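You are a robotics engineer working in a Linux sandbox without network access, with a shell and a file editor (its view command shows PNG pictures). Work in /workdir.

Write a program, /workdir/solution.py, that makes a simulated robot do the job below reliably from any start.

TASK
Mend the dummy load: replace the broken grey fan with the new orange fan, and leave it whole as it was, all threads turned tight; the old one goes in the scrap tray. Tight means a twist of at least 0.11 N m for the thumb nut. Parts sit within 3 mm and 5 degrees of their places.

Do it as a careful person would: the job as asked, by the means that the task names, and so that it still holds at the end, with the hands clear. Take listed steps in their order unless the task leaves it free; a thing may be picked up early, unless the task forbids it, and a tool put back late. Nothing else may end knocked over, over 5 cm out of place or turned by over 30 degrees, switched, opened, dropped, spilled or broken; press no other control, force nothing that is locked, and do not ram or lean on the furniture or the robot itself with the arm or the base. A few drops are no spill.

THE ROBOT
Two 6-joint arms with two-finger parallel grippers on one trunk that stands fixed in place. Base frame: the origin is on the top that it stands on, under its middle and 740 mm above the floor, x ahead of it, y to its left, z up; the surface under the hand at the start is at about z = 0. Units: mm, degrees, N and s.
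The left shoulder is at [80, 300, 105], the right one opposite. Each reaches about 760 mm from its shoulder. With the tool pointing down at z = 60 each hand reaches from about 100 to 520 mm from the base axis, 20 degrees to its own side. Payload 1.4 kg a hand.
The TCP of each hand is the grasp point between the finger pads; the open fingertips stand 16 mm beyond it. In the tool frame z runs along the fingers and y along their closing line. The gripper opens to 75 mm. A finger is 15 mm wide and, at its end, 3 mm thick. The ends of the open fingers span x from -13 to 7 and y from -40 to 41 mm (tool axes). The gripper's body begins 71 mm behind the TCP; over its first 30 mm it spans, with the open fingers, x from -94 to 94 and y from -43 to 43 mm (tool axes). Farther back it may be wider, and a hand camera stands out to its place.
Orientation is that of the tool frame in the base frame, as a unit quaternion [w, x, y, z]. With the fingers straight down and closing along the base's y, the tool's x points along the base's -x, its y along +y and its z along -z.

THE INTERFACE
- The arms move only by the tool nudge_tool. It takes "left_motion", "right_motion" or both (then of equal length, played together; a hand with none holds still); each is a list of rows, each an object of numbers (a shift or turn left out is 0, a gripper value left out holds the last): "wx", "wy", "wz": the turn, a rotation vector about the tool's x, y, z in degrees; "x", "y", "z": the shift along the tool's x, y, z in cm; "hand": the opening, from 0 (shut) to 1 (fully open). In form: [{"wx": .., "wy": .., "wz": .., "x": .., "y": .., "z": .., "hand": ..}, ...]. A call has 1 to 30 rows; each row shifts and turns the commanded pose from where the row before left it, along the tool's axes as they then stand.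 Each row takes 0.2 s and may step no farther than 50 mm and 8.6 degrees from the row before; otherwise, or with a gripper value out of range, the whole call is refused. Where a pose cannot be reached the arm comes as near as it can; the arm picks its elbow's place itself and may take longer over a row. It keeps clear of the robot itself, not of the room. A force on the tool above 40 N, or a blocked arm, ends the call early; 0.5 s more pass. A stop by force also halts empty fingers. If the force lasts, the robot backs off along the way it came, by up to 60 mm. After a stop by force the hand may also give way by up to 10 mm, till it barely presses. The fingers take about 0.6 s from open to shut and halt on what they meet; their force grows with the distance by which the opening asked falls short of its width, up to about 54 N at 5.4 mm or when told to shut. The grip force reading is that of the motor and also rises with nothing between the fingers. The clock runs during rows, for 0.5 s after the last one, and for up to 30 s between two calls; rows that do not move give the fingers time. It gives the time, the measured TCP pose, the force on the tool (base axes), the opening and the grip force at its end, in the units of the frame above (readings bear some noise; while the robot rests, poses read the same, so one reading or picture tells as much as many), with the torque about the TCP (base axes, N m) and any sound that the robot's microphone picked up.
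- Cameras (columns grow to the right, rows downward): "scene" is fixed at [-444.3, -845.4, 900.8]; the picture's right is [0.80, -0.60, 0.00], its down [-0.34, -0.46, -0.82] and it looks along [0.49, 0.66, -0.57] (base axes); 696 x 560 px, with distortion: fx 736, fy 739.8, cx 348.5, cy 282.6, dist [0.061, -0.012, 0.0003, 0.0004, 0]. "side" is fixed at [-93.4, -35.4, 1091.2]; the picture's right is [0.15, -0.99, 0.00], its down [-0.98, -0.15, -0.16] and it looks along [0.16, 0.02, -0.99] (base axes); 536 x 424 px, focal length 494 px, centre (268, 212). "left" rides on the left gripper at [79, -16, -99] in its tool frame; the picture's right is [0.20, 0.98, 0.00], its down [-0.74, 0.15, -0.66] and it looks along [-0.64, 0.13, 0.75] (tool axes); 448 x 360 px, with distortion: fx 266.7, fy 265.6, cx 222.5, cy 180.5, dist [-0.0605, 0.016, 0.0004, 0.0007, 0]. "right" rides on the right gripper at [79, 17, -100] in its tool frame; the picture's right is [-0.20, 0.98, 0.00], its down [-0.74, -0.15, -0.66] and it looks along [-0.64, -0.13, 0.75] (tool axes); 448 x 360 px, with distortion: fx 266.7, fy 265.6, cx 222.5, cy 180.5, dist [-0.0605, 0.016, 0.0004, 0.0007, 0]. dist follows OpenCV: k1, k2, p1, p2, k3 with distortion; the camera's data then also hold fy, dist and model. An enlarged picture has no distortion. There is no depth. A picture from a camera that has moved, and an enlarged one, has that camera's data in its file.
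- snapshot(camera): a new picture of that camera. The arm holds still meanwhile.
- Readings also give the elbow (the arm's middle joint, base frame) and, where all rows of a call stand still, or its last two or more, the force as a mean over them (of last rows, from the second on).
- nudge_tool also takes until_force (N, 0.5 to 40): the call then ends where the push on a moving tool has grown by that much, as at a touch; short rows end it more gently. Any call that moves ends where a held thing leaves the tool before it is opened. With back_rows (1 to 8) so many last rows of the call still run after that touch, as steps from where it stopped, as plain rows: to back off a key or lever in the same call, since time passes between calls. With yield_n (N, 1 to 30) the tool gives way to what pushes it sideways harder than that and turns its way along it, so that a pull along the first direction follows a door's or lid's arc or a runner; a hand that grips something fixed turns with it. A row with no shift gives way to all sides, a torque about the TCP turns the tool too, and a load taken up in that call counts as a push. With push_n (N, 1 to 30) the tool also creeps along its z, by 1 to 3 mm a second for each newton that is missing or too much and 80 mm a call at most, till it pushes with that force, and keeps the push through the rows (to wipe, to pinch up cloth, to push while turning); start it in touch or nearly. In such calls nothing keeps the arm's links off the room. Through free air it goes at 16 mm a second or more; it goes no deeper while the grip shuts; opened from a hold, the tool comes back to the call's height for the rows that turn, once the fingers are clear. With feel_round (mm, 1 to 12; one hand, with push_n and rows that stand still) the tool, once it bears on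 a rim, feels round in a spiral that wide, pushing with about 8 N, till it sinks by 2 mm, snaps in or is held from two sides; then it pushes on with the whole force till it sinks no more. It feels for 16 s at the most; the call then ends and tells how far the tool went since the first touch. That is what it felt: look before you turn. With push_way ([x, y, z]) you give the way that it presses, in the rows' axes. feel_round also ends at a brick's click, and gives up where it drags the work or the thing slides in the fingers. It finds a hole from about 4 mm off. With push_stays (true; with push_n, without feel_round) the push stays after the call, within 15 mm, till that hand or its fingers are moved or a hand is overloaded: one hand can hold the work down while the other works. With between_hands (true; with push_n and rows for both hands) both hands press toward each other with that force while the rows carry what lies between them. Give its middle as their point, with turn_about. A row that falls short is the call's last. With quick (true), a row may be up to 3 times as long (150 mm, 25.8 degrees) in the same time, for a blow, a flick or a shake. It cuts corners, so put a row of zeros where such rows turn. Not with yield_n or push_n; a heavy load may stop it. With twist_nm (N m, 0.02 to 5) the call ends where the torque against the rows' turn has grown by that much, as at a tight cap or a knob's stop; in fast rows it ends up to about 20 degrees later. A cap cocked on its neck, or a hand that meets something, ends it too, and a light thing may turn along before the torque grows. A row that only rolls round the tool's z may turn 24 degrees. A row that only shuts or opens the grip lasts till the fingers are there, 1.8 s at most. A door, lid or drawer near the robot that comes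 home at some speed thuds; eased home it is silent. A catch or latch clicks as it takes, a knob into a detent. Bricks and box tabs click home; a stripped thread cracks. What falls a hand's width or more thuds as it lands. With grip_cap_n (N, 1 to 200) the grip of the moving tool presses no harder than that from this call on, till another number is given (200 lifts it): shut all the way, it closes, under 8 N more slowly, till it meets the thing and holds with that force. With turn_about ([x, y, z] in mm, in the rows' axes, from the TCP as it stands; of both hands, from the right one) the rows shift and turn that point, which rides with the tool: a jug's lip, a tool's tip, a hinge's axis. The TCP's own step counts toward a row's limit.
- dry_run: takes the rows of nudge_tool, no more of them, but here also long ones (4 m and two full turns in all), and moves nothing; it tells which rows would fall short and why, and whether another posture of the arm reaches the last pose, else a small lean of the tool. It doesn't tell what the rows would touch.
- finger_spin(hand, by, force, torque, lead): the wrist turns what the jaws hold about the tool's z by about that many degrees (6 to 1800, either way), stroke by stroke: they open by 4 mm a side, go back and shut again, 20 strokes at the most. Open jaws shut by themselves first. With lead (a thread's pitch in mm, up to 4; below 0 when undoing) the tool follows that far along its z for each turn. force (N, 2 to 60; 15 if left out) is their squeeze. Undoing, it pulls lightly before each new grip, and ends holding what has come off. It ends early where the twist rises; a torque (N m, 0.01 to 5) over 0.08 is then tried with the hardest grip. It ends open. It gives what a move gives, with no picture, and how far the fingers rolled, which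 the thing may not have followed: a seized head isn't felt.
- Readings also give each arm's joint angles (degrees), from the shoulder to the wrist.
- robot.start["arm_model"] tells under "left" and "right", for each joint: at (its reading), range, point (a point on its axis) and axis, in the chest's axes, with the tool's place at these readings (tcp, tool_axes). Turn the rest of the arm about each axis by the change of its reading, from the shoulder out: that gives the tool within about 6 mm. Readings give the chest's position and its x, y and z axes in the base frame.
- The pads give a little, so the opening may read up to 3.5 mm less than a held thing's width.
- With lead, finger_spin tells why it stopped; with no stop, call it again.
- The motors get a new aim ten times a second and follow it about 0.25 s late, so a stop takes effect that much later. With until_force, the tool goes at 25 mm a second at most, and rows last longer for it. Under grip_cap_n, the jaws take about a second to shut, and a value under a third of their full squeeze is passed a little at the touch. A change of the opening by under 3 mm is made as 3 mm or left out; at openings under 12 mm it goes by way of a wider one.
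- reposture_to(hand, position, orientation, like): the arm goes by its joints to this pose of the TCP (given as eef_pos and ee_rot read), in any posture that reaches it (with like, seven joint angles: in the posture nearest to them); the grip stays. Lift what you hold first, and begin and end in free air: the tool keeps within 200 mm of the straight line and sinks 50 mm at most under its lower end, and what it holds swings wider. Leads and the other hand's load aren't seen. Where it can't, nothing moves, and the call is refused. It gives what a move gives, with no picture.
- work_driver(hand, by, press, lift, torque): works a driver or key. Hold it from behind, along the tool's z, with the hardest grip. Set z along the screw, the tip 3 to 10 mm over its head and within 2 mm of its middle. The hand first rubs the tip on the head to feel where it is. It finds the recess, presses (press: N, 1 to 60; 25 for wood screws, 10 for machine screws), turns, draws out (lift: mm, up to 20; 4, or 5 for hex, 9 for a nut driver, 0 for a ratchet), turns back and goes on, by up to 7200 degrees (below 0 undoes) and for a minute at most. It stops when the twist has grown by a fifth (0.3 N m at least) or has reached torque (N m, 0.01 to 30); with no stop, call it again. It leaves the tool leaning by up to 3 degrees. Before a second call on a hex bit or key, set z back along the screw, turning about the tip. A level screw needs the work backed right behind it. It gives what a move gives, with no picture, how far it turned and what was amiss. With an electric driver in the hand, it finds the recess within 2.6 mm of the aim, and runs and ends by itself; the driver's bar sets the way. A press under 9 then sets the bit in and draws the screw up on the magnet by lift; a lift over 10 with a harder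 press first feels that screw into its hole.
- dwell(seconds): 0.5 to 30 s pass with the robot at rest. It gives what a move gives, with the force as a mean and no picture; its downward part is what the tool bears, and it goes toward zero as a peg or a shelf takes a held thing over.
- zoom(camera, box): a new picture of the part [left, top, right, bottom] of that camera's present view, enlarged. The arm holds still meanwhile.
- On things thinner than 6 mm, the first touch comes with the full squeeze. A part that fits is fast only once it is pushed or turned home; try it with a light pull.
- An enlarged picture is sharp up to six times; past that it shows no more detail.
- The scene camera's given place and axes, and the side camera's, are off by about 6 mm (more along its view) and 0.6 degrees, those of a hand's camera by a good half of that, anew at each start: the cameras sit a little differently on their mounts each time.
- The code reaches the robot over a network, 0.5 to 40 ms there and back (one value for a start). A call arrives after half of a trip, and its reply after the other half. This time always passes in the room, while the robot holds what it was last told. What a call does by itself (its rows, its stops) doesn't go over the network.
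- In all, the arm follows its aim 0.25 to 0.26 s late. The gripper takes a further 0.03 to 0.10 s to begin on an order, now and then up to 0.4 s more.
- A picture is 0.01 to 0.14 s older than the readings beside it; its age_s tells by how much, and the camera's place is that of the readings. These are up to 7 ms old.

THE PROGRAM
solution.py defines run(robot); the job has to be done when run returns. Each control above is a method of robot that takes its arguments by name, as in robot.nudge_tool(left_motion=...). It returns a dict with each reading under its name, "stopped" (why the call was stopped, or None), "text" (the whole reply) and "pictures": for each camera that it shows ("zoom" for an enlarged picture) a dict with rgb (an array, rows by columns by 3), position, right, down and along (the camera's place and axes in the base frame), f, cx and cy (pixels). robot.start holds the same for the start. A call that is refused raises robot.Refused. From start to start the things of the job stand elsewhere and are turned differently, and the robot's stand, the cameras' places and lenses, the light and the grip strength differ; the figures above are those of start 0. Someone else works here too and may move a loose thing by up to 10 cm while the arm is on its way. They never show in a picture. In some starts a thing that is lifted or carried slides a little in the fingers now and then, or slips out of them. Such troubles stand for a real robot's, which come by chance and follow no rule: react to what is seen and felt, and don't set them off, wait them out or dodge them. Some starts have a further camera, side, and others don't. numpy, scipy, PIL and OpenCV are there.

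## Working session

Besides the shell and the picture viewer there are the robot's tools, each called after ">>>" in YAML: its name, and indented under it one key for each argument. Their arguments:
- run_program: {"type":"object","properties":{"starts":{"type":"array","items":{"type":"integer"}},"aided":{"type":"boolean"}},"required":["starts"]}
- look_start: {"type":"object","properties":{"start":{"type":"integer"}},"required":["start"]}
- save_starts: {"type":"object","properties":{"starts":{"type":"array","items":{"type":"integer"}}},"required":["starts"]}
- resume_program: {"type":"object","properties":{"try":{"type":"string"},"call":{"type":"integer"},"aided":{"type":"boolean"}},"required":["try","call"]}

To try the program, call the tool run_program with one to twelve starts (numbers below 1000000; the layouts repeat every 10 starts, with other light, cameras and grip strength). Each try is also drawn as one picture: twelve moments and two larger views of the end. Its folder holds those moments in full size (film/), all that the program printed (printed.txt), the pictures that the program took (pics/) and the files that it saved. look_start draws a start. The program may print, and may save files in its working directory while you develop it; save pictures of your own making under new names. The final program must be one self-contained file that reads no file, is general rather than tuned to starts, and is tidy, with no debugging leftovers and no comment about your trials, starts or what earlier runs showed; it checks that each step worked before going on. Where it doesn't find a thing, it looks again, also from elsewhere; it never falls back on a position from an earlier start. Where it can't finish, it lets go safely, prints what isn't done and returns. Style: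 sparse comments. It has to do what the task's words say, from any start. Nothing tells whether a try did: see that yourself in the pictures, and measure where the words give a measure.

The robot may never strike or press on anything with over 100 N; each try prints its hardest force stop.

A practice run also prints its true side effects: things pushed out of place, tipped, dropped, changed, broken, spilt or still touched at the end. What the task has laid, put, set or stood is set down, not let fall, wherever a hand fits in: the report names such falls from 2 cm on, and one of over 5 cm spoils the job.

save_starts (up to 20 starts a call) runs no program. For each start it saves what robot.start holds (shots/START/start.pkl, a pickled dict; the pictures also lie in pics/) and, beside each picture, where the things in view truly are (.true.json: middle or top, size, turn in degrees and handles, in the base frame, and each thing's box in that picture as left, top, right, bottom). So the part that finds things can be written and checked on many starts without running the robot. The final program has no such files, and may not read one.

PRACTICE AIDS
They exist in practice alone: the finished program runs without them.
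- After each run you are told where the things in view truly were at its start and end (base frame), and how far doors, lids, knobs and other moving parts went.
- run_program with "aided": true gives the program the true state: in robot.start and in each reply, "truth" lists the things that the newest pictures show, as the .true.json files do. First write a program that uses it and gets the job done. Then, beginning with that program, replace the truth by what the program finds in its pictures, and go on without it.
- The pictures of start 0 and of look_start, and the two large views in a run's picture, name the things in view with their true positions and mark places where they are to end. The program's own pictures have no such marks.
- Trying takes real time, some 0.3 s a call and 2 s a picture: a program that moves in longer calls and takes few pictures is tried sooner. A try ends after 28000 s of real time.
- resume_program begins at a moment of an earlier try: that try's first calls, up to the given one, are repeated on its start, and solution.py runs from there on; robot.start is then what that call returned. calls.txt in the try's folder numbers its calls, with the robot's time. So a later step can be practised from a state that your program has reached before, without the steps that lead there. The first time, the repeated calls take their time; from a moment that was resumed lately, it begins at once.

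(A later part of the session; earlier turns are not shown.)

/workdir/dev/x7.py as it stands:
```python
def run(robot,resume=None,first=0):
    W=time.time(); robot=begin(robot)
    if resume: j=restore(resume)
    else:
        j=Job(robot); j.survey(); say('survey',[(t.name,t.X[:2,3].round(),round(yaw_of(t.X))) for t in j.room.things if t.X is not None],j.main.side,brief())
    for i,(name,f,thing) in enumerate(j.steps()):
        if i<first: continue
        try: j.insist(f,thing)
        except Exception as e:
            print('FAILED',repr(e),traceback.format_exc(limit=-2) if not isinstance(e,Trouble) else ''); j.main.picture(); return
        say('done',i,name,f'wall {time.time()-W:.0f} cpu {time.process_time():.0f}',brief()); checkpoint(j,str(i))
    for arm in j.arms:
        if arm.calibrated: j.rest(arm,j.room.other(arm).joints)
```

>>> run_program:
  starts: [30,31,32,37]
  aided: true

```text
start 30: the program ran to its end; ended at 736 s after 481 calls; force stops 0; side effects: none; picture: runs/021_start30/film.png
truly, at the start (base frame, mm): dummy load middle [172.0, 105.0, 41.0], turned -97.0 degrees; new orange fan middle [28.0, -119.0, 13.0], turned 65.0 degrees; white fan guard middle [172.0, 105.0, 81.0], turned -97.0 degrees; thumb nut middle [151.0, 133.0, 88.0], turned -97.0 degrees; thumb nut middle [194.0, 77.0, 88.0], turned -97.0 degrees; broken grey fan middle [169.0, 106.0, 61.0], turned -97.0 degrees; scrap tray top [209.0, 352.0, 4.0], turned -61.0 degrees; scrap tray middle [209.0, 352.0, 14.0], turned -61.0 degrees; fan leaflet middle [460.0, 53.0, 133.0], turned -82.0 degrees
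truly, at the end (base frame, mm): dummy load middle [173.0, 106.0, 41.0], turned -97.0 degrees; new orange fan middle [169.0, 107.0, 61.0], turned -97.0 degrees; white fan guard middle [172.0, 106.0, 80.0], turned -98.0 degrees; thumb nut middle [151.0, 134.0, 88.0], turned -108.0 degrees; thumb nut middle [194.0, 78.0, 88.0], turned 26.0 degrees; broken grey fan middle [195.0, 355.0, 17.0], turned -1.0 degrees; scrap tray top [209.0, 352.0, 4.0], turned -61.0 degrees; scrap tray middle [209.0, 352.0, 14.0], turned -61.0 degrees; fan leaflet middle [460.0, 53.0, 133.0], turned -82.0 degrees
== cp 0 #75 t=132 == cp 1 #134 t=235 == cp 2 #158 t=266 == cp 3 #183 t=301    #193 nudge_tool {} w=75.0 row 2 (row 2: the arm would meet the robot's body; short by 6.0 mm and 0.0 degrees)
#193 TROUBLE NoWay("a place is out of the arm's reach")
== cp 4 #250 t=388 == cp 5 #291 t=432 #384 tight [ 0.86  0.06  0.56 -0.01  0.31 -0.05]
== cp 6 #384 t=579 #480 tight [ 0.59  0.3   0.93  0.33  0.3  -0.14]
== cp 7 #480 t=730

start 31: the program ran to its end; ended at 390 s after 236 calls; force stops 0; side effects: none; picture: runs/021_start31/film.png
truly, at the start (base frame, mm): dummy load middle [171.0, 69.0, 41.0], turned -62.0 degrees; new orange fan middle [101.0, -149.0, 13.0], turned -140.0 degrees; white fan guard middle [171.0, 69.0, 81.0], turned -62.0 degrees; thumb nut middle [137.0, 79.0, 88.0], turned -62.0 degrees; thumb nut middle [205.0, 58.0, 88.0], turned -62.0 degrees; broken grey fan middle [168.0, 67.0, 61.0], turned -62.0 degrees; scrap tray top [236.0, 324.0, 4.0], turned -78.0 degrees; scrap tray middle [236.0, 324.0, 14.0], turned -78.0 degrees; fan leaflet middle [449.0, 195.0, 133.0], turned -94.0 degrees
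truly, at the end (base frame, mm): dummy load middle [171.0, 69.0, 41.0], turned -63.0 degrees; new orange fan middle [101.0, -149.0, 13.0], turned -140.0 degrees; white fan guard middle [181.0, 478.0, 8.0], turned 91.0 degrees; thumb nut middle [276.0, 102.0, 12.0], turned -164.0 degrees; thumb nut middle [258.0, 161.0, 12.0], turned 47.0 degrees; broken grey fan middle [237.0, 327.0, 17.0], turned 133.0 degrees; scrap tray top [236.0, 324.0, 4.0], turned -78.0 degrees; scrap tray middle [236.0, 324.0, 14.0], turned -78.0 degrees; fan leaflet middle [449.0, 195.0, 133.0], turned -94.0 degrees
== cp 0 #78 t=133 == cp 1 #140 t=241 == cp 2 #160 t=268    #173 nudge_tool {} w=41.7 stopped in row 8 (left hand): the held thing left the tool; the commanded pose is now the measured one
#173 TROUBLE Lost('the grey fan is not where it was')
== cp 3 #201 t=323    #206 nudge_tool {} w=75.0 row 30 (row 30: the arm would meet the robot's body; short by 16.0 mm and 0.0 degrees)
#206 TROUBLE NoWay("a place is out of the arm's reach")
   #212 nudge_tool {} w=75.0 row 1 (row 1: the arm would meet the robot's body; short by 8.0 mm and 3.0 degrees)
#212 TROUBLE NoWay("a place is out of the arm's reach")
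   #214 reposture_to {} w=75.0 stopped (right hand): the arm was blocked (hand on the robot's body); the commanded pose is now the measured o
   #219 nudge_tool {} w=75.0 row 1 (row 1: the arm would meet the robot's body; short by 12.0 mm and 2.0 degrees)
#219 TROUBLE NoWay("a place is out of the arm's reach")
   #227 nudge_tool {} w=74.6 row 1 (row 1: the arm would meet the robot's body; short by 7.0 mm and 2.0 degrees)
#227 TROUBLE NoWay("a place is out of the arm's reach")
   #232 nudge_tool {} w=75.0 row 17 (row 17: the arm would meet the robot's body; short by 15.0 mm and 0.0 degrees)
#232 TROUBLE NoWay("a place is out of the arm's reach")
#234 TROUBLE Trouble('no hand can bring the orange fan to its place')
#235 TROUBLE Trouble('no hand can bring the orange fan to its place')
FAILED Trouble('no hand can bring the orange fan to its place')

start 32: the program ran to its end; ended at 661 s after 463 calls; force stops 0; side effects: none; picture: runs/021_start32/film.png
truly, at the start (base frame, mm): dummy load middle [190.0, 20.0, 41.0], turned 137.0 degrees; new orange fan middle [233.0, 248.0, 13.0], turned 10.0 degrees; white fan guard middle [190.0, 20.0, 81.0], turned 137.0 degrees; thumb nut middle [225.0, 21.0, 88.0], turned 137.0 degrees; thumb nut middle [155.0, 18.0, 88.0], turned 137.0 degrees; broken grey fan middle [192.0, 22.0, 61.0], turned 137.0 degrees; scrap tray top [277.0, -204.0, 4.0], turned 87.0 degrees; scrap tray middle [277.0, -204.0, 14.0], turned 87.0 degrees
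truly, at the end (base frame, mm): dummy load middle [190.0, 20.0, 41.0], turned 137.0 degrees; new orange fan middle [192.0, 23.0, 61.0], turned 137.0 degrees; white fan guard middle [190.0, 20.0, 80.0], turned 137.0 degrees; thumb nut middle [225.0, 21.0, 88.0], turned -102.0 degrees; thumb nut middle [155.0, 18.0, 88.0], turned -78.0 degrees; broken grey fan middle [280.0, -202.0, 17.0], turned 117.0 degrees; scrap tray top [277.0, -204.0, 4.0], turned 87.0 degrees; scrap tray middle [277.0, -204.0, 14.0], turned 87.0 degrees
== cp 0 #76 t=128 == cp 1 #146 t=240 == cp 2 #168 t=268 == cp 3 #196 t=298 == cp 4 #233 t=339 == cp 5 #277 t=382 #365 tight [-0.1   0.31  0.66 -0.07  0.12  0.05]
== cp 6 #365 t=509 #461 tight [0.09 0.   1.04 0.21 0.23 0.04]
== cp 7 #461 t=651

start 37: the program ran to its end; ended at 666 s after 441 calls; force stops 0; side effects: none; picture: runs/021_start37/film.png
truly, at the start (base frame, mm): dummy load middle [325.0, 254.0, 41.0], turned -112.0 degrees; new orange fan middle [105.0, 78.0, 13.0], turned 112.0 degrees; white fan guard middle [325.0, 254.0, 81.0], turned -112.0 degrees; thumb nut middle [311.0, 286.0, 88.0], turned -112.0 degrees; thumb nut middle [339.0, 221.0, 88.0], turned -112.0 degrees; broken grey fan middle [322.0, 255.0, 61.0], turned -112.0 degrees; scrap tray top [384.0, 493.0, 4.0], turned -167.0 degrees; scrap tray middle [384.0, 493.0, 14.0], turned -167.0 degrees; fan leaflet middle [563.0, 115.0, 133.0], turned -141.0 degrees
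truly, at the end (base frame, mm): dummy load middle [325.0, 254.0, 41.0], turned -111.0 degrees; new orange fan middle [322.0, 255.0, 61.0], turned -111.0 degrees; white fan guard middle [325.0, 254.0, 80.0], turned -111.0 degrees; thumb nut middle [311.0, 286.0, 88.0], turned -146.0 degrees; broken grey fan middle [364.0, 487.0, 17.0], turned -76.0 degrees; scrap tray top [384.0, 493.0, 4.0], turned -167.0 degrees; fan leaflet middle [563.0, 115.0, 133.0], turned -141.0 degrees; scrap tray middle [384.0, 493.0, 14.0], turned -167.0 degrees
== cp 0 #75 t=125 == cp 1 #136 t=231 == cp 2 #157 t=256 == cp 3 #176 t=282 == cp 4 #210 t=322 == cp 5 #244 t=355 #339 tight [ 0.02  0.39  0.92  0.05  0.03 -0.03]
== cp 6 #339 t=505 #440 tight [ 0.4   0.6   1.09 -0.03  0.44 -0.06]
== cp 7 #440 t=660
```

```bash
cd /workdir; dev/log 021_start31 160 201 260 | grep -v "^ *File\|^ *\(raise\|goal\|self\|~\|\^\|<run\|return\|arm\)" | sed 's/dum\[.*gre/gre/'; awk '/^#[0-9]/{n=substr($1,2)+0} n>=202&&/^#/' runs/021_start31/moves.txt | sed 's/F=.*w=/w=/; s/nudge_tool right//' | cut -c1-130
```

```text
#161 t=275.1 left rows=30 p=[263.4, 181.8, 138.2] F=[-1.3, 0.9, -1.4] Mz=0.02 w=74.7 g=0.1
#162 t=278.6 left rows=15 p=[173.9, 68.2, 114.8] F=[-0.2, -0.2, 1.4] Mz=0.0 w=74.7 g=0.1
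 0163_031_measure share=0.65 n=452 d=[-1.04 -0.83 0.36 -0.07 -0.26 -0.23] 
#164 t=280.0 left rows=4 p=[173.4, 68.9, 92.7] F=[0.6, -1.8, 0.7] Mz=-0.06 w=74.7 g=0.0
 0165_032_measure share=0.66 n=435 d=[-1. -0.81 0.57 -0.09 -0.29 -0.2 ] 
#166 t=281.4 left rows=4 p=[173.0, 68.5, 68.6] F=[-0.7, 0.3, 1.2] Mz=0.03 w=74.7 g=0.1
 0167_033_measure share=0.63 n=416 d=[-0.55 -0.12 -0.18 -0.04 -0.08 0.07] 
#168 t=282.4 left rows=2 p=[173.3, 71.4, 68.2] F=[0.2, 0.6, -0.1] Mz=-0.02 w=74.7 g=0.0
#169 t=283.3 left rows=2 p=[174.2, 70.8, 68.5] F=[0.0, -1.2, -0.7] Mz=-0.02 w=74.7 g=0.0
 0170_034_measure share=0.63 n=414 d=[ 0.05 0.02 0.37 -0.14 -0.18 0.19] 
#171 t=285.0 left rows=1 {'grip_cap_n': 40} p=[174.7, 69.5, 68.5] F=[0.4, -1.0, 1.0] Mz=0.0 w=59.6 g=32.9
#172 t=286.5 left rows=5 p=[174.8, 70.6, 74.5] F=[0.1, 0.8, -1.6] Mz=0.0 w=59.6 g=32.5
 pull 6 5.78261462896748 [0.1, 0.8, -1.6]
#173 t=288.9 left rows=8 p=[174.2, 71.5, 114.5] F=[-0.7, -0.1, -2.0] Mz=0.01 w=41.7 g=0.0 {'stopped': 'stopped in row 8 (left hand): the held thing left the tool; the commanded pose is now the measured one'}
 TROUBLE Lost('the grey fan is not where it was') Traceback (most recent call last):
 stopped = self.nudge(rows[i:i + 30], **options)
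 gre[168,68,61]y-63t0 scr[236,324,14]y-78t0
#174 t=289.6 reposture_to left rows=0 p=[174.4, 71.4, 114.4] F=[-0.2, -0.6, 0.6] Mz=-0.01 w=17.8 g=0.1
#175 t=290.6 left rows=1 p=[174.3, 71.4, 114.4] F=[-0.3, -0.3, 0.0] Mz=0.03 w=51.7 g=0.1
#176 t=291.9 left rows=4 p=[174.5, 70.0, 141.2] F=[0.1, -0.2, -2.0] Mz=-0.06 w=51.7 g=0.0
 0177_035_measure share=0.74 n=452 d=[-0.53 0.48 0.17 -0.43 0.08 -0.07] 
 0178_036_look_on_load share=0.82 n=173 d=[ 0.1 -0.01 0.16 0.15 0.21 -0.06] 
#179 t=294.4 left rows=8 p=[173.9, 69.1, 115.5] F=[-0.6, -2.4, 1.7] Mz=0.03 w=74.7 g=0.1
 0180_037_measure share=0.72 n=450 d=[-0.09 0.04 -0.08 -0.46 0.08 0.12] 
#181 t=295.8 left rows=4 p=[174.8, 69.9, 91.0] F=[0.0, -0.6, 1.7] Mz=-0.03 w=74.7 g=0.1
 0182_038_measure share=0.70 n=432 d=[ 0.47 0.2 -0.27 -0.33 -0.1 0.17] 
#183 t=297.1 left rows=4 p=[174.9, 68.6, 66.7] F=[-0.5, 0.6, 0.6] Mz=0.03 w=74.7 g=0.0
 0184_039_measure share=0.69 n=413 d=[-0.96 -0.29 -0.05 -0.36 -0.05 -0.11] 
#185 t=298.1 left rows=2 p=[173.3, 68.8, 68.6] F=[1.3, -2.0, 0.5] Mz=-0.03 w=74.7 g=0.0
#186 t=299.1 left rows=2 p=[173.5, 71.0, 69.0] F=[1.4, -0.9, -0.3] Mz=-0.03 w=74.7 g=0.1
 0187_040_measure share=0.70 n=414 d=[-0.75 0.34 0.17 -0.27 -0.09 -0.03] 
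#188 t=300.8 left rows=1 {'grip_cap_n': 40} p=[173.8, 70.7, 69.0] F=[0.7, -1.5, 0.5] Mz=0.0 w=59.7 g=33.0
#189 t=302.4 left rows=5 p=[173.5, 70.6, 74.2] F=[1.2, 0.0, -2.7] Mz=-0.03 w=59.7 g=32.6
 pull 6 5.042291032959184 [1.2, 0.0, -2.7]
#190 t=304.5 left rows=8 p=[174.5, 71.7, 113.7] F=[0.3, 0.5, -2.0] Mz=0.05 w=59.7 g=32.6
 0191_041_in_hand share=0.81 n=166 d=[ 0.06 -0.05 0.32 0.21 0.16 0.04] 
#192 t=311.3 left rows=30 p=[249.9, 255.6, 139.8] F=[2.5, -1.9, 0.0] Mz=-0.02 w=59.7 g=33.9
#193 t=315.8 left rows=20 p=[255.9, 314.9, 64.8] F=[1.3, 0.2, 0.2] Mz=-0.02 w=59.7 g=32.7
 0194_042_in_hand share=0.91 n=168 d=[ 0.02 -0.06 0.01 -0.03 -0.06 -0.08] 
 0195_043_measure share=0.83 n=118 d=[-21.37 8.69 -1.11 -0.06 0.38 0.45] 
#196 t=318.0 left rows=6 p=[233.5, 321.9, 31.3] F=[1.5, -0.5, 0.6] Mz=0.04 w=59.7 g=32.6
#197 t=319.4 left rows=4 p=[232.4, 322.0, 23.6] F=[0.3, -0.1, 7.7] Mz=-0.04 w=59.7 g=32.8
#198 t=320.1 reposture_to left rows=0 p=[232.3, 322.0, 23.8] F=[0.4, -1.0, 3.4] Mz=-0.01 w=59.7 g=32.5
#199 t=321.9 left rows=1 p=[232.2, 321.9, 23.9] F=[0.4, -0.3, 0.7] Mz=0.02 w=74.7 g=0.1
#200 t=323.2 left rows=4 p=[232.1, 321.8, 60.3] F=[-0.3, 0.3, -1.0] Mz=0.02 w=74.7 g=0.0
 0201_044_measure share=0.85 n=218 d=[-0.27 0.24 2.78 0.18 0.2 -0.16] 
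 done 3 put the grey fan in the tray wall 505 cpu 22 gre[237,327,17]y133t0 scr[236,324,14]y-78t0
#202 t=324.4 reposture_to right rows=0 {} p=[398.2, -294.3, 125.7] q=[0.6, 25.2, 0.0, 73.6, 81.5, 89.4, 0.5] w=75.0 g=0.1 {}
#203 t=325.7  rows=3 {} p=[398.2, -294.2, 145.9] q=[0.6, 25.8, 0.0, 68.1, 86.3, 89.4, 0.5] w=75.0 g=0.0 {}
#206 t=332.5  rows=30 {} p=[100.2, -156.2, 76.9] q=[86.1, -19.6, 0.0, 131.8, 68.5, 90.0, -43.8] w=75.0 g=0.2 {'right hand out of r
#207 t=333.8 nudge_tool left rows=4 {} p=[231.1, 321.0, 96.7] q=[-14.2, -13.4, 0.0, 122.9, 70.5, 89.7, 28.2] w=74.7 g=0.1 {}
#208 t=334.5 reposture_to right rows=0 {} p=[100.8, -155.9, 76.5] q=[85.9, -19.6, 0.0, 131.8, 68.4, 90.0, -43.8] w=75.0 g=0.1 {}
#209 t=335.9  rows=4 {} p=[101.1, -155.9, 112.7] q=[85.8, -20.9, 0.0, 124.4, 76.5, 89.9, -44.0] w=75.0 g=0.1 {}
#210 t=338.7  rows=9 {} p=[99.8, -166.5, 69.6] q=[63.8, -35.9, 0.0, 141.0, 65.6, 68.9, -63.5] w=75.0 g=0.1 {}
#212 t=340.2  rows=5 {} p=[97.6, -167.6, 69.0] q=[63.7, -35.9, 0.0, 141.2, 65.8, 68.2, -63.6] w=75.0 g=0.0 {'right hand out of rea
#213 t=341.5 nudge_tool left rows=4 {} p=[230.6, 321.3, 130.3] q=[-14.3, -13.4, 0.0, 115.3, 78.5, 89.7, 28.2] w=74.7 g=0.0 {}
#214 t=342.2 reposture_to right rows=0 {} p=[96.1, -168.3, 69.7] q=[63.7, -36.1, 0.0, 141.1, 66.4, 67.9, -63.7] w=75.0 g=0.1 {'sto
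#215 t=343.5  rows=4 {} p=[97.4, -167.0, 101.2] q=[63.5, -34.9, 0.0, 133.5, 73.2, 67.9, -63.8] w=75.0 g=0.1 {}
#216 t=350.3  rows=30 {} p=[103.3, -147.2, 60.3] q=[58.6, -29.4, 0.0, 141.0, 68.1, 90.0, 105.1] w=75.0 g=0.0 {}
#217 t=351.2  rows=2 {} p=[103.4, -147.2, 60.2] q=[58.7, -29.4, 0.0, 141.0, 68.1, 90.0, 105.2] w=75.0 g=0.0 {}
#219 t=352.4  rows=3 {} p=[103.1, -148.0, 58.9] q=[58.7, -29.4, 0.0, 141.3, 68.0, 90.0, 105.2] w=75.0 g=0.1 {'right hand out of re
#220 t=353.4 nudge_tool left rows=2 {} p=[227.7, 320.2, 135.5] q=[-14.3, -13.4, 0.0, 114.2, 80.3, 89.7, 28.2] w=74.7 g=0.1 {}
#221 t=354.1 reposture_to right rows=0 {} p=[102.9, -148.1, 58.9] q=[58.6, -29.4, 0.0, 141.3, 68.0, 89.9, 105.2] w=75.0 g=0.0 {}
#222 t=355.4  rows=4 {} p=[102.3, -147.2, 95.3] q=[59.3, -30.6, 0.0, 133.6, 76.1, 90.3, 105.2] w=75.0 g=0.2 {}
#223 t=360.6  rows=23 {} p=[292.9, -344.5, 159.3] q=[-10.5, 2.9, 0.0, 93.9, 83.8, 90.0, -1.8] w=75.0 g=0.0 {}
#224 t=367.2 nudge_tool left rows=30 {} p=[96.1, -151.5, 114.6] q=[87.5, 31.1, 0.0, 67.4, 62.7, 104.6, 37.5] w=74.7 g=0.0 {}
#225 t=369.4 nudge_tool left rows=8 {} p=[95.2, -148.8, 52.8] q=[87.6, 30.5, 0.0, 82.4, 47.8, 104.7, 37.6] w=74.7 g=0.0 {}
#227 t=370.3 nudge_tool left rows=2 {} p=[95.8, -150.7, 52.0] q=[87.5, 30.5, 0.0, 82.7, 47.0, 104.6, 37.2] w=74.6 g=0.1 {'left han
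#228 t=371.1 reposture_to left rows=0 {} p=[95.5, -150.8, 51.6] q=[87.6, 30.5, 0.0, 82.7, 46.9, 104.6, 37.1] w=74.6 g=0.0 {}
#229 t=372.4 nudge_tool left rows=4 {} p=[96.4, -151.5, 83.5] q=[87.4, 30.2, 0.0, 76.0, 54.2, 104.6, 37.2] w=74.7 g=0.1 {}
#230 t=379.5 nudge_tool left rows=30 {} p=[286.4, 307.6, 126.4] q=[0.2, -0.8, 0.0, 105.1, 75.6, 89.3, -13.6] w=74.7 g=0.2 {}
#231 t=382.0 nudge_tool left rows=10 {} p=[269.0, 419.8, 159.6] q=[-30.2, 3.2, 0.0, 93.4, 83.4, 89.3, 0.0] w=74.7 g=0.0 {}
#232 t=386.0  rows=22 {} p=[104.3, -153.2, 93.5] q=[29.3, -27.8, 0.0, 140.5, 74.3, 66.2, 76.4] w=75.0 g=0.2 {'right hand out of re
#233 t=386.8 reposture_to right rows=0 {} p=[104.3, -153.2, 93.4] q=[29.3, -27.8, 0.0, 140.5, 74.2, 66.2, 76.4] w=75.0 g=0.1 {}
#234 t=388.1  rows=4 {} p=[104.4, -153.2, 129.4] q=[29.4, -29.3, 0.0, 132.9, 82.4, 66.2, 76.2] w=75.0 g=0.0 {}
#235 t=389.4  rows=2 {} p=[105.9, -152.4, 138.8] q=[29.3, -28.4, 0.0, 130.3, 84.6, 66.2, 76.2] w=75.0 g=0.1 {}
```

View /workdir/runs/021_start31/film.png

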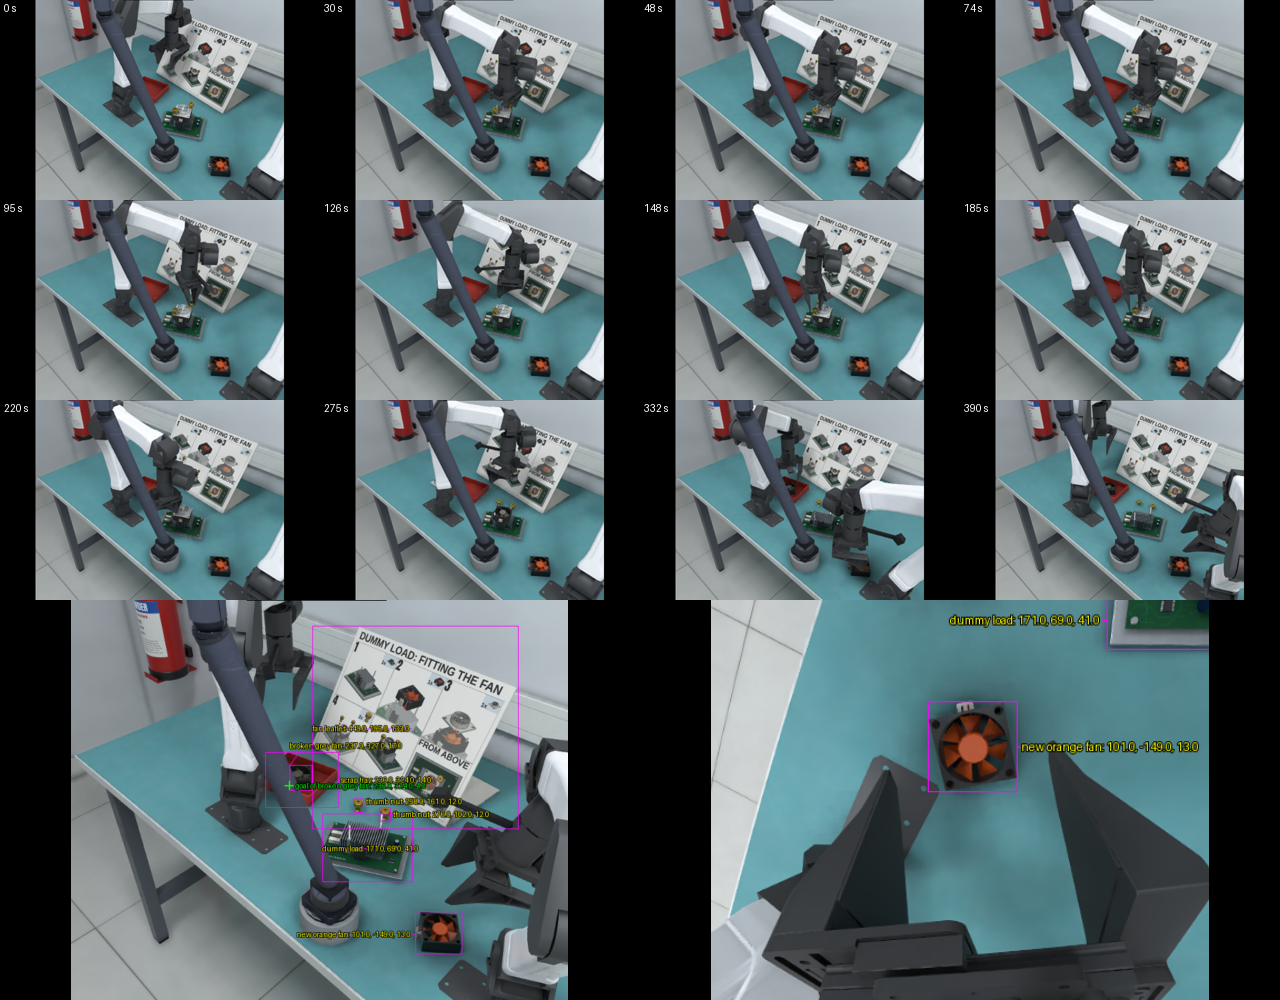

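```bash
cd /workdir/dev; wc -l p*.py harness.py x7.py; cat p0_head.py p3_chain.py p4_arm.py
```

```text
  103 p0_head.py
  292 p1_vision.py
  110 p2_models.py
   64 p3_chain.py
  223 p4_arm.py
   86 p5_world.py
  184 p6_room.py
  118 p7_find.py
  656 p8_job.py
   86 plan.py
   67 harness.py
   13 x7.py
 2002 total
"""Replaces the fan of the dummy load.

The fixed cameras tell roughly where things are. Every grasp and every fit is then guided by the hand's
camera: edge models of the parts are fitted to its pictures, which gives their poses relative to the fingers.
Lengths are in mm, angles in degrees, poses are 4x4 matrices in the base frame.
"""
import itertools

import cv2
import numpy as np
from scipy.spatial import ConvexHull
from scipy.spatial.transform import Rotation

norm = np.linalg.norm
UP = np.array([0.0, 0.0, 1.0])


class Trouble(Exception):
    pass


class NoWay(Trouble):
    pass


class Lost(Trouble):
    def __init__(self, thing):
        super().__init__(f"the {thing.name} is not where it was")
        self.thing = thing


# ---------------------------------------------------------------- geometry

def rot(w):
    return cv2.Rodrigues(np.radians(np.asarray(w, float)))[0]


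def rotvec(R):
    return np.degrees(Rotation.from_matrix(R[..., :3, :3]).as_rotvec())


def pose(p=(0, 0, 0), R=None):
    T = np.eye(4)
    T[:3, 3] = p
    if R is not None:
        T[:3, :3] = R
    return T


def flat(x, y, z=0.0, yaw=0.0):
    return pose((x, y, z), rot((0, 0, yaw)))


def down(x, y, z, yaw=0.0):
    return pose((x, y, z), rot((0, 0, yaw)) @ np.diag([-1.0, 1.0, -1.0]))


def inv(T):
    return pose(-T[:3, :3].T @ T[:3, 3], T[:3, :3].T)


def apply(T, P):
    return np.asarray(P, float) @ T[:3, :3].T + T[:3, 3]


def shifted(T, d):
    return pose(d) @ T


def raised(T, z):
    return shifted(T, (0, 0, z))


def turned(T, w, about):
    R = rot(w)
    return pose(about - R @ about, R) @ T


def gap(A, B):
    """Shift and turn that lead from pose A to pose B."""
    return np.concatenate([B[..., :3, 3] - A[..., :3, 3], rotvec(B[..., :3, :3] @ A[..., :3, :3].swapaxes(-1, -2))], -1)


def yaw_of(T):
    return np.degrees(np.arctan2(T[1, 0] - T[0, 1], T[0, 0] + T[1, 1]))


def tilt_of(T):
    return np.degrees(np.arccos(np.clip(T[2, 2], -1, 1)))


def wrap(a, period=360.0):
    return (a + period / 2) % period - period / 2


def unit(v):
    return v / np.maximum(norm(v, axis=-1, keepdims=True), 1e-9)


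def nearest_rotation(M):
    u, _, v = np.linalg.svd(M)
    return u @ v



# ---------------------------------------------------------------- arms

JOINTS = [0, 1, 3, 4, 5, 6]


class Chain:
    """An arm's kinematics. Joint angles and poses may come in stacks."""

    def __init__(self, model, chest):
        self.at = np.array(model["at"])[JOINTS]
        self.limits = np.array(model["range"])[JOINTS]
        self.points = np.array(model["point"])[JOINTS] + chest
        self.axes = unit(np.array(model["axis"])[JOINTS])
        self.skews = np.cross(np.eye(3), self.axes[:, None])
        self.tool = pose(np.array(model["tcp"]) + chest, nearest_rotation(np.array(model["tool_axes"]).T))
        self.base = self.points[0, :2]

    def links(self, q):
        """The tool's pose, and the joints' axes and points."""
        angles = np.radians(q - self.at)[..., None, None]
        turns = np.eye(3) + np.sin(angles) * self.skews + (1 - np.cos(angles)) * (self.skews @ self.skews)
        T, axes, points = np.tile(np.eye(4), np.shape(q)[:-1] + (1, 1)), [], []
        for i in range(6):
            axes.append(T[..., :3, :3] @ self.axes[i])
            points.append(T[..., :3, :3] @ self.points[i] + T[..., :3, 3])
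            T[..., :3, :3] = T[..., :3, :3] @ turns[..., i, :, :]
            T[..., :3, 3] = points[i] - T[..., :3, :3] @ self.points[i]
        return T @ self.tool, np.stack(axes, -2), np.stack(points, -2)

    def state(self, q):
        """The tool's pose and its Jacobian (per degree)."""
        T, axes, points = self.links(q)
        shifts = np.radians(np.cross(axes, T[..., None, :3, 3] - points))
        return T, np.concatenate([shifts, axes], -1).swapaxes(-1, -2)

    def forward(self, q):
        return self.links(q)[0]

    def bearing(self, p):
        return np.degrees(np.arctan2(p[..., 1] - self.base[1], p[..., 0] - self.base[0]))

    def solve(self, T, q=None):
        """Joint angles for the pose, whatever the limits; NaN if the arm is too short."""
        if q is None:
            bearing = self.bearing(T[..., :3, 3])
            roll = wrap(np.degrees(np.arctan2(-T[..., 0, 1], T[..., 1, 1])) - bearing)
            q = np.stack(np.broadcast_arrays(bearing * self.axes[0, 2], 15, 90, 75, 90, roll * self.axes[5, 2]), -1)
        q = np.nan_to_num(np.array(q, float), nan=45)
        for _ in range(14):
            F, J = self.state(q)
            e = gap(F, T)
            solved = np.abs(e).max(-1, keepdims=True) < 0.005
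            if solved.all():
                break
            Jt = J.swapaxes(-1, -2)
            d = np.linalg.solve(Jt @ J + 1e-4 * np.eye(6), Jt @ e[..., None])[..., 0]
            q += d * 25 / np.maximum(np.abs(d).max(-1, keepdims=True), 25)
        return np.where(solved, q, np.nan)

    def slack(self, q):
        """Degrees left to the nearest joint limit."""
        return np.nan_to_num(np.minimum(q - self.limits[:, 0], self.limits[:, 1] - q).min(-1), nan=-90)

SHORT = "out of reach"


def carried_to(J, tool, point):
    """The tool's Jacobian, for a point that rides with the tool."""
    return np.vstack([J[:3] + np.radians(np.cross(J[3:].T, point - tool[:3, 3])).T, J[3:]])


class Arm:
    """One arm. Its true joint angles are the read ones plus offsets, which the cameras find out."""

    def __init__(self, robot, side):
        self.robot, self.side = robot, side
        start = robot.start
        self.chain = Chain(start["arm_model"][side], np.array(start["chest position"]))
        self.offset = np.zeros(6)
        # How far the aim has to lead each joint, upward and downward, before friction lets it move.
        self.lead = np.array([[0.4, 0.85, 0.9, 0.65, 0.72, 0.8], [0.4, 1.05, 1.0, 0.75, 0.72, 0.85]])
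        self.aim = None
        self.held = None
        self.note(start)
        self.view = Picture(start["pictures"][side])
        self.mount = inv(self.read) @ self.view.T
        self.first = self.q
        self.calibrated = False

    def note(self, reply):
        w, x, y, z = reply[self.side + "_ee_rot"]
        self.reply = reply
        self.read = pose(reply[self.side + "_eef_pos"], Rotation.from_quat((x, y, z, w)).as_matrix())
        self.width = reply[self.side + "_gripper_width"]
        q = np.array(reply[self.side + "_joint angles"])[JOINTS]
        F, J = self.chain.state(q)
        weight = np.array([25, 25, 25, 150, 150, 150])
        self.q = q + np.linalg.solve(J.T * weight @ J + 500 * np.eye(6), J.T * weight @ gap(F, self.read))
        return reply

    @property
    def joints(self):
        return self.q + self.offset

    @property
    def tool(self):
        return self.chain.forward(self.joints)

    def slack(self, q):
        return self.chain.slack(q - self.offset)

    def resync(self):
        """Sets the aim, which cannot be read, to where the arm is."""
        T = self.chain.forward(self.q)
        x, y, z, w = Rotation.from_matrix(T[:3, :3]).as_quat().tolist()
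        self.aim = self.q.copy()
        self.note(self.robot.reposture_to(hand=self.side, position=T[:3, 3].tolist(), orientation=[w, x, y, z],
                                          like=self.reply[self.side + "_joint angles"]))

    def nudge(self, rows, **options):
        reply = self.note(self.robot.nudge_tool(**{self.side + "_motion": rows}, **options))
        stopped = reply["stopped"] or (SHORT if SHORT in reply["text"] else None)
        if stopped or "push_n" in options:
            self.aim = None
        if self.held and (self.width < self.held.width - 6 or "left the tool" in (stopped or "")):
            raise Lost(self.release())
        return stopped

    def release(self):
        thing, self.held = self.held, None
        thing.X, thing.in_hand = self.tool @ thing.in_hand, None
        return thing

    def play(self, aims, still=0, width=None, **options):
        """Takes the aim through these joint angles, a row for each. Tells why it was stopped, if it was."""
        rows, A = [], self.chain.forward(self.aim)
        for q in aims:
            B = self.chain.forward(q)
            while True:
                d, w = (B[:3, 3] - A[:3, 3]) @ A[:3, :3], rotvec(inv(A) @ B)
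                n = np.ceil(max(norm(d) / 48, norm(w) / (25 if options.get("quick") else 8.4), 1e-6))
                rows.append(dict(zip(("x", "y", "z", "wx", "wy", "wz"), (np.r_[d / 10, w] / n).tolist())))
                A = A @ pose(d / n, rot(w / n))
                if n == 1:
                    break
        rows += [{"x": 0.0} for _ in range(still)]
        if width is not None:
            rows[0]["hand"] = float(np.clip(width / 75, 0, 1))
        if len(aims):
            self.aim = np.array(aims[-1])
        for i in range(0, len(rows), 30):
            stopped = self.nudge(rows[i:i + 30], **options)
            if stopped:
                return stopped

    def follow(self, path, still=1, **options):
        """Moves through true joint angles, the aim leading each joint by its friction."""
        if self.aim is None:
            self.resync()
        at, aim, aims, way = self.q.copy(), self.aim.copy(), [], np.zeros(6)
        for q in path:
            q = np.clip(q - self.offset, self.chain.limits[:, 0] + 1.1, self.chain.limits[:, 1] - 1.1)
            moves = np.abs(q - at) > 0.04
            way = np.where(moves, np.sign(q - at), way)
            at = np.where(moves, q, at)
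            aim = np.where(moves, q + np.where(way > 0, self.lead[0], -self.lead[1]),
                           np.clip(aim, at - 0.8 * self.lead[1], at + 0.8 * self.lead[0]))
            aims.append(aim)
        return self.play(aims, still, **options)

    def line(self, T, step=20.0, start=None):
        """True joint angles along the straight way to a tool pose."""
        q = self.joints if start is None else start
        A = self.chain.forward(q)
        e = gap(A, T)
        n = int(max(norm(e[:3]) / step, norm(e[3:]) / min(7.0, step / 2))) + 1
        path = []
        for k in np.arange(1, n + 1) / n:
            q = self.chain.solve(pose(A[:3, 3] + k * e[:3], rot(k * e[3:]) @ A[:3, :3]), q)
            if np.isnan(q[0]):
                raise Trouble("a place is out of the arm's reach")
            path.append(q)
        return path

    def go(self, T, step=20.0, **options):
        return self.follow(self.line(T, step), **options)

    def settle(self, T, within=(0.5, 0.5, 1.0, 0.6, 0.6, 0.6), point=(0, 0, 16), tries=5):
        """Brings a point of the tool close to its place at T, moving as few joints as will do."""
        within = np.array(within, float)
        subsets = [list(c) for n in range(1, 7) for c in itertools.combinations(range(6), n)]
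        for attempt in range(tries + 1):
            tool, J = self.chain.state(self.joints)
            e = gap(tool @ pose(point), T @ pose(point)) / within
            if max(norm(e[:2]), abs(e[2]), norm(e[3:5]), abs(e[5])) < 1:
                return True
            if attempt == tries:
                return False
            J = carried_to(J, tool, apply(tool, point)) / within[:, None]
            options = []
            for s in subsets:
                d = np.linalg.solve(J[:, s].T @ J[:, s] + 0.01 * np.eye(len(s)), J[:, s].T @ e)
                options.append((np.sum((J[:, s] @ d - e) ** 2) + np.sum((0.09 * J[:, s]) ** 2), s, d))
            _, s, d = min(options, key=lambda o: o[0])
            before, goal = self.q, self.joints
            goal[s] += d
            if self.follow([goal]):
                return False
            for j, step in zip(s, d):
                way = np.sign(step)
                if abs(step) > 0.04:
                    short = way * (goal[j] - self.joints[j])
                    stuck = way * (self.q[j] - before[j]) < 0.06
                    change = max(0.08, 0.6 * short) if stuck else 0.4 * short
                    self.lead[int(way < 0), j] = np.clip(self.lead[int(way < 0), j] + change, 0.25, 1.6)

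    def grip(self, width, force=None):
        if self.aim is None:
            self.resync()
        self.play([], 1, width, **({} if force is None else {"grip_cap_n": force}))

    def balls(self, Q, width, held=None):
        """Balls (x, y, z, radius) that cover the arm, the hand and what it holds, for each row of joint angles."""
        blade = [(x, y, z, r) for xs, y, z, r in (((-4, 4), 1.5, 13.5, 2.5), ((-10, -3, 3), 2, 7, 3.5),
                                                  ((-16, -7, 2), 3, -2, 4.5), ((-24, -12, 0), 4, -13, 6),
                                                  ((-36, -19, -2), 7, -28, 9), ((-55, -30, -6), 11, -48, 14))
                 for x in xs]
        hand = [(x, side * (width / 2 + y), z, r) for side in (1, -1) for x, y, z, r in blade]
        hand += [(x, y, -88, 18) for x in (-77, -44, -10) for y in (-30, 0, 30)]
        hand += [(-44, 0, z, 40) for z in (-125, -175, -225)] + [(*self.mount[:3, 3] + (5, 0, -8), 20), (35, 0, -125, 18)]
        if held:
            hand += [(*p, 0) for p in apply(held.in_hand, held.lattice)]
        hand = np.array(hand)
        T, _, joints = self.chain.links(Q)
        P = hand[:, :3] @ T[:, :3, :3].swapaxes(1, 2) + T[:, None, :3, 3]
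        links = [joints[:, i] + k * (joints[:, i + 1] - joints[:, i]) for i in (1, 2, 3) for k in (0.25, 0.5, 0.75, 1)]
        radii = np.r_[hand[:, 3], np.full(len(links), 45.0)]
        return np.concatenate([P, np.stack(links, 1)], 1), radii

    def folded(self, Q):
        """How far the hand is from the axis of its own upper arm."""
        P, radii = self.balls(Q, 75)
        joints = self.chain.links(Q)[2]
        P, bone = P[:, :-12] - joints[:, None, 1], (joints[:, 2] - joints[:, 1])[:, None]
        along = np.clip(np.sum(P * bone, -1) / np.sum(bone * bone, -1), 0, 1)
        return (norm(P - along[..., None] * bone, axis=-1) - radii[:-12]).min(1)

    # The hand's camera

    def picture(self, points=None, margin=0.0):
        """A new picture, enlarged to hold the points with a margin (mm) if any are given."""
        self.view.T = self.tool @ self.mount
        pic = photograph(self.robot, self.side, self.view, points, margin)
        pic.T = self.view.T
        return pic

    def calibrate(self):
        """Finds how the camera sits on the hand from where it sees the fingers."""
        nominal, fingers = self.mount, fingers_model(self.width)
        pics = [self.picture(), self.picture(apply(self.tool, [(0, -48, 10), (0, 48, 10), (0, 0, -25)]), 8)]
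        pics[0].T = pics[1].T
        fits = [fit(pics, fingers, X, [3] * 3 + [0.3] * 3, (4, 3, 2, 1), prior=self.tool)
                for X in sweep(pics[0], fingers, [self.tool], 12)]
        best = max(fits, key=lambda f: f.share)
        if best.share > 0.6:
            self.mount, self.calibrated = inv(best.X) @ self.tool @ nominal, True
        return best.share

    def in_the_way(self):
        things = [(fingers_model(self.width), self.tool)]
        return things + ([(self.held.model, self.tool @ self.held.in_hand)] if self.held else [])


def photograph(robot, camera, view, points=None, margin=0.0):
    if points is None:
        return Picture(robot.snapshot(camera=camera)["pictures"][camera])
    points = np.asarray(points, float)
    uv = np.clip(view.project(points), 0, view.size)
    pad = margin * view.f[0] / max(view.depth(points).mean(), 50.0)
    low, high = np.maximum(uv.min(0) - pad, 0), np.minimum(uv.max(0) + pad, view.size)
    half = view.size / 2 * np.clip(((high - low) / view.size).max(), 1 / 6, 1)
    middle = np.clip((low + high) / 2, half, view.size - half)
    corners = np.clip(np.rint([middle - half, middle + half]), 0, view.size).astype(int)
    return Picture(robot.zoom(camera=camera, box=corners.ravel().tolist())["pictures"]["zoom"])
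```

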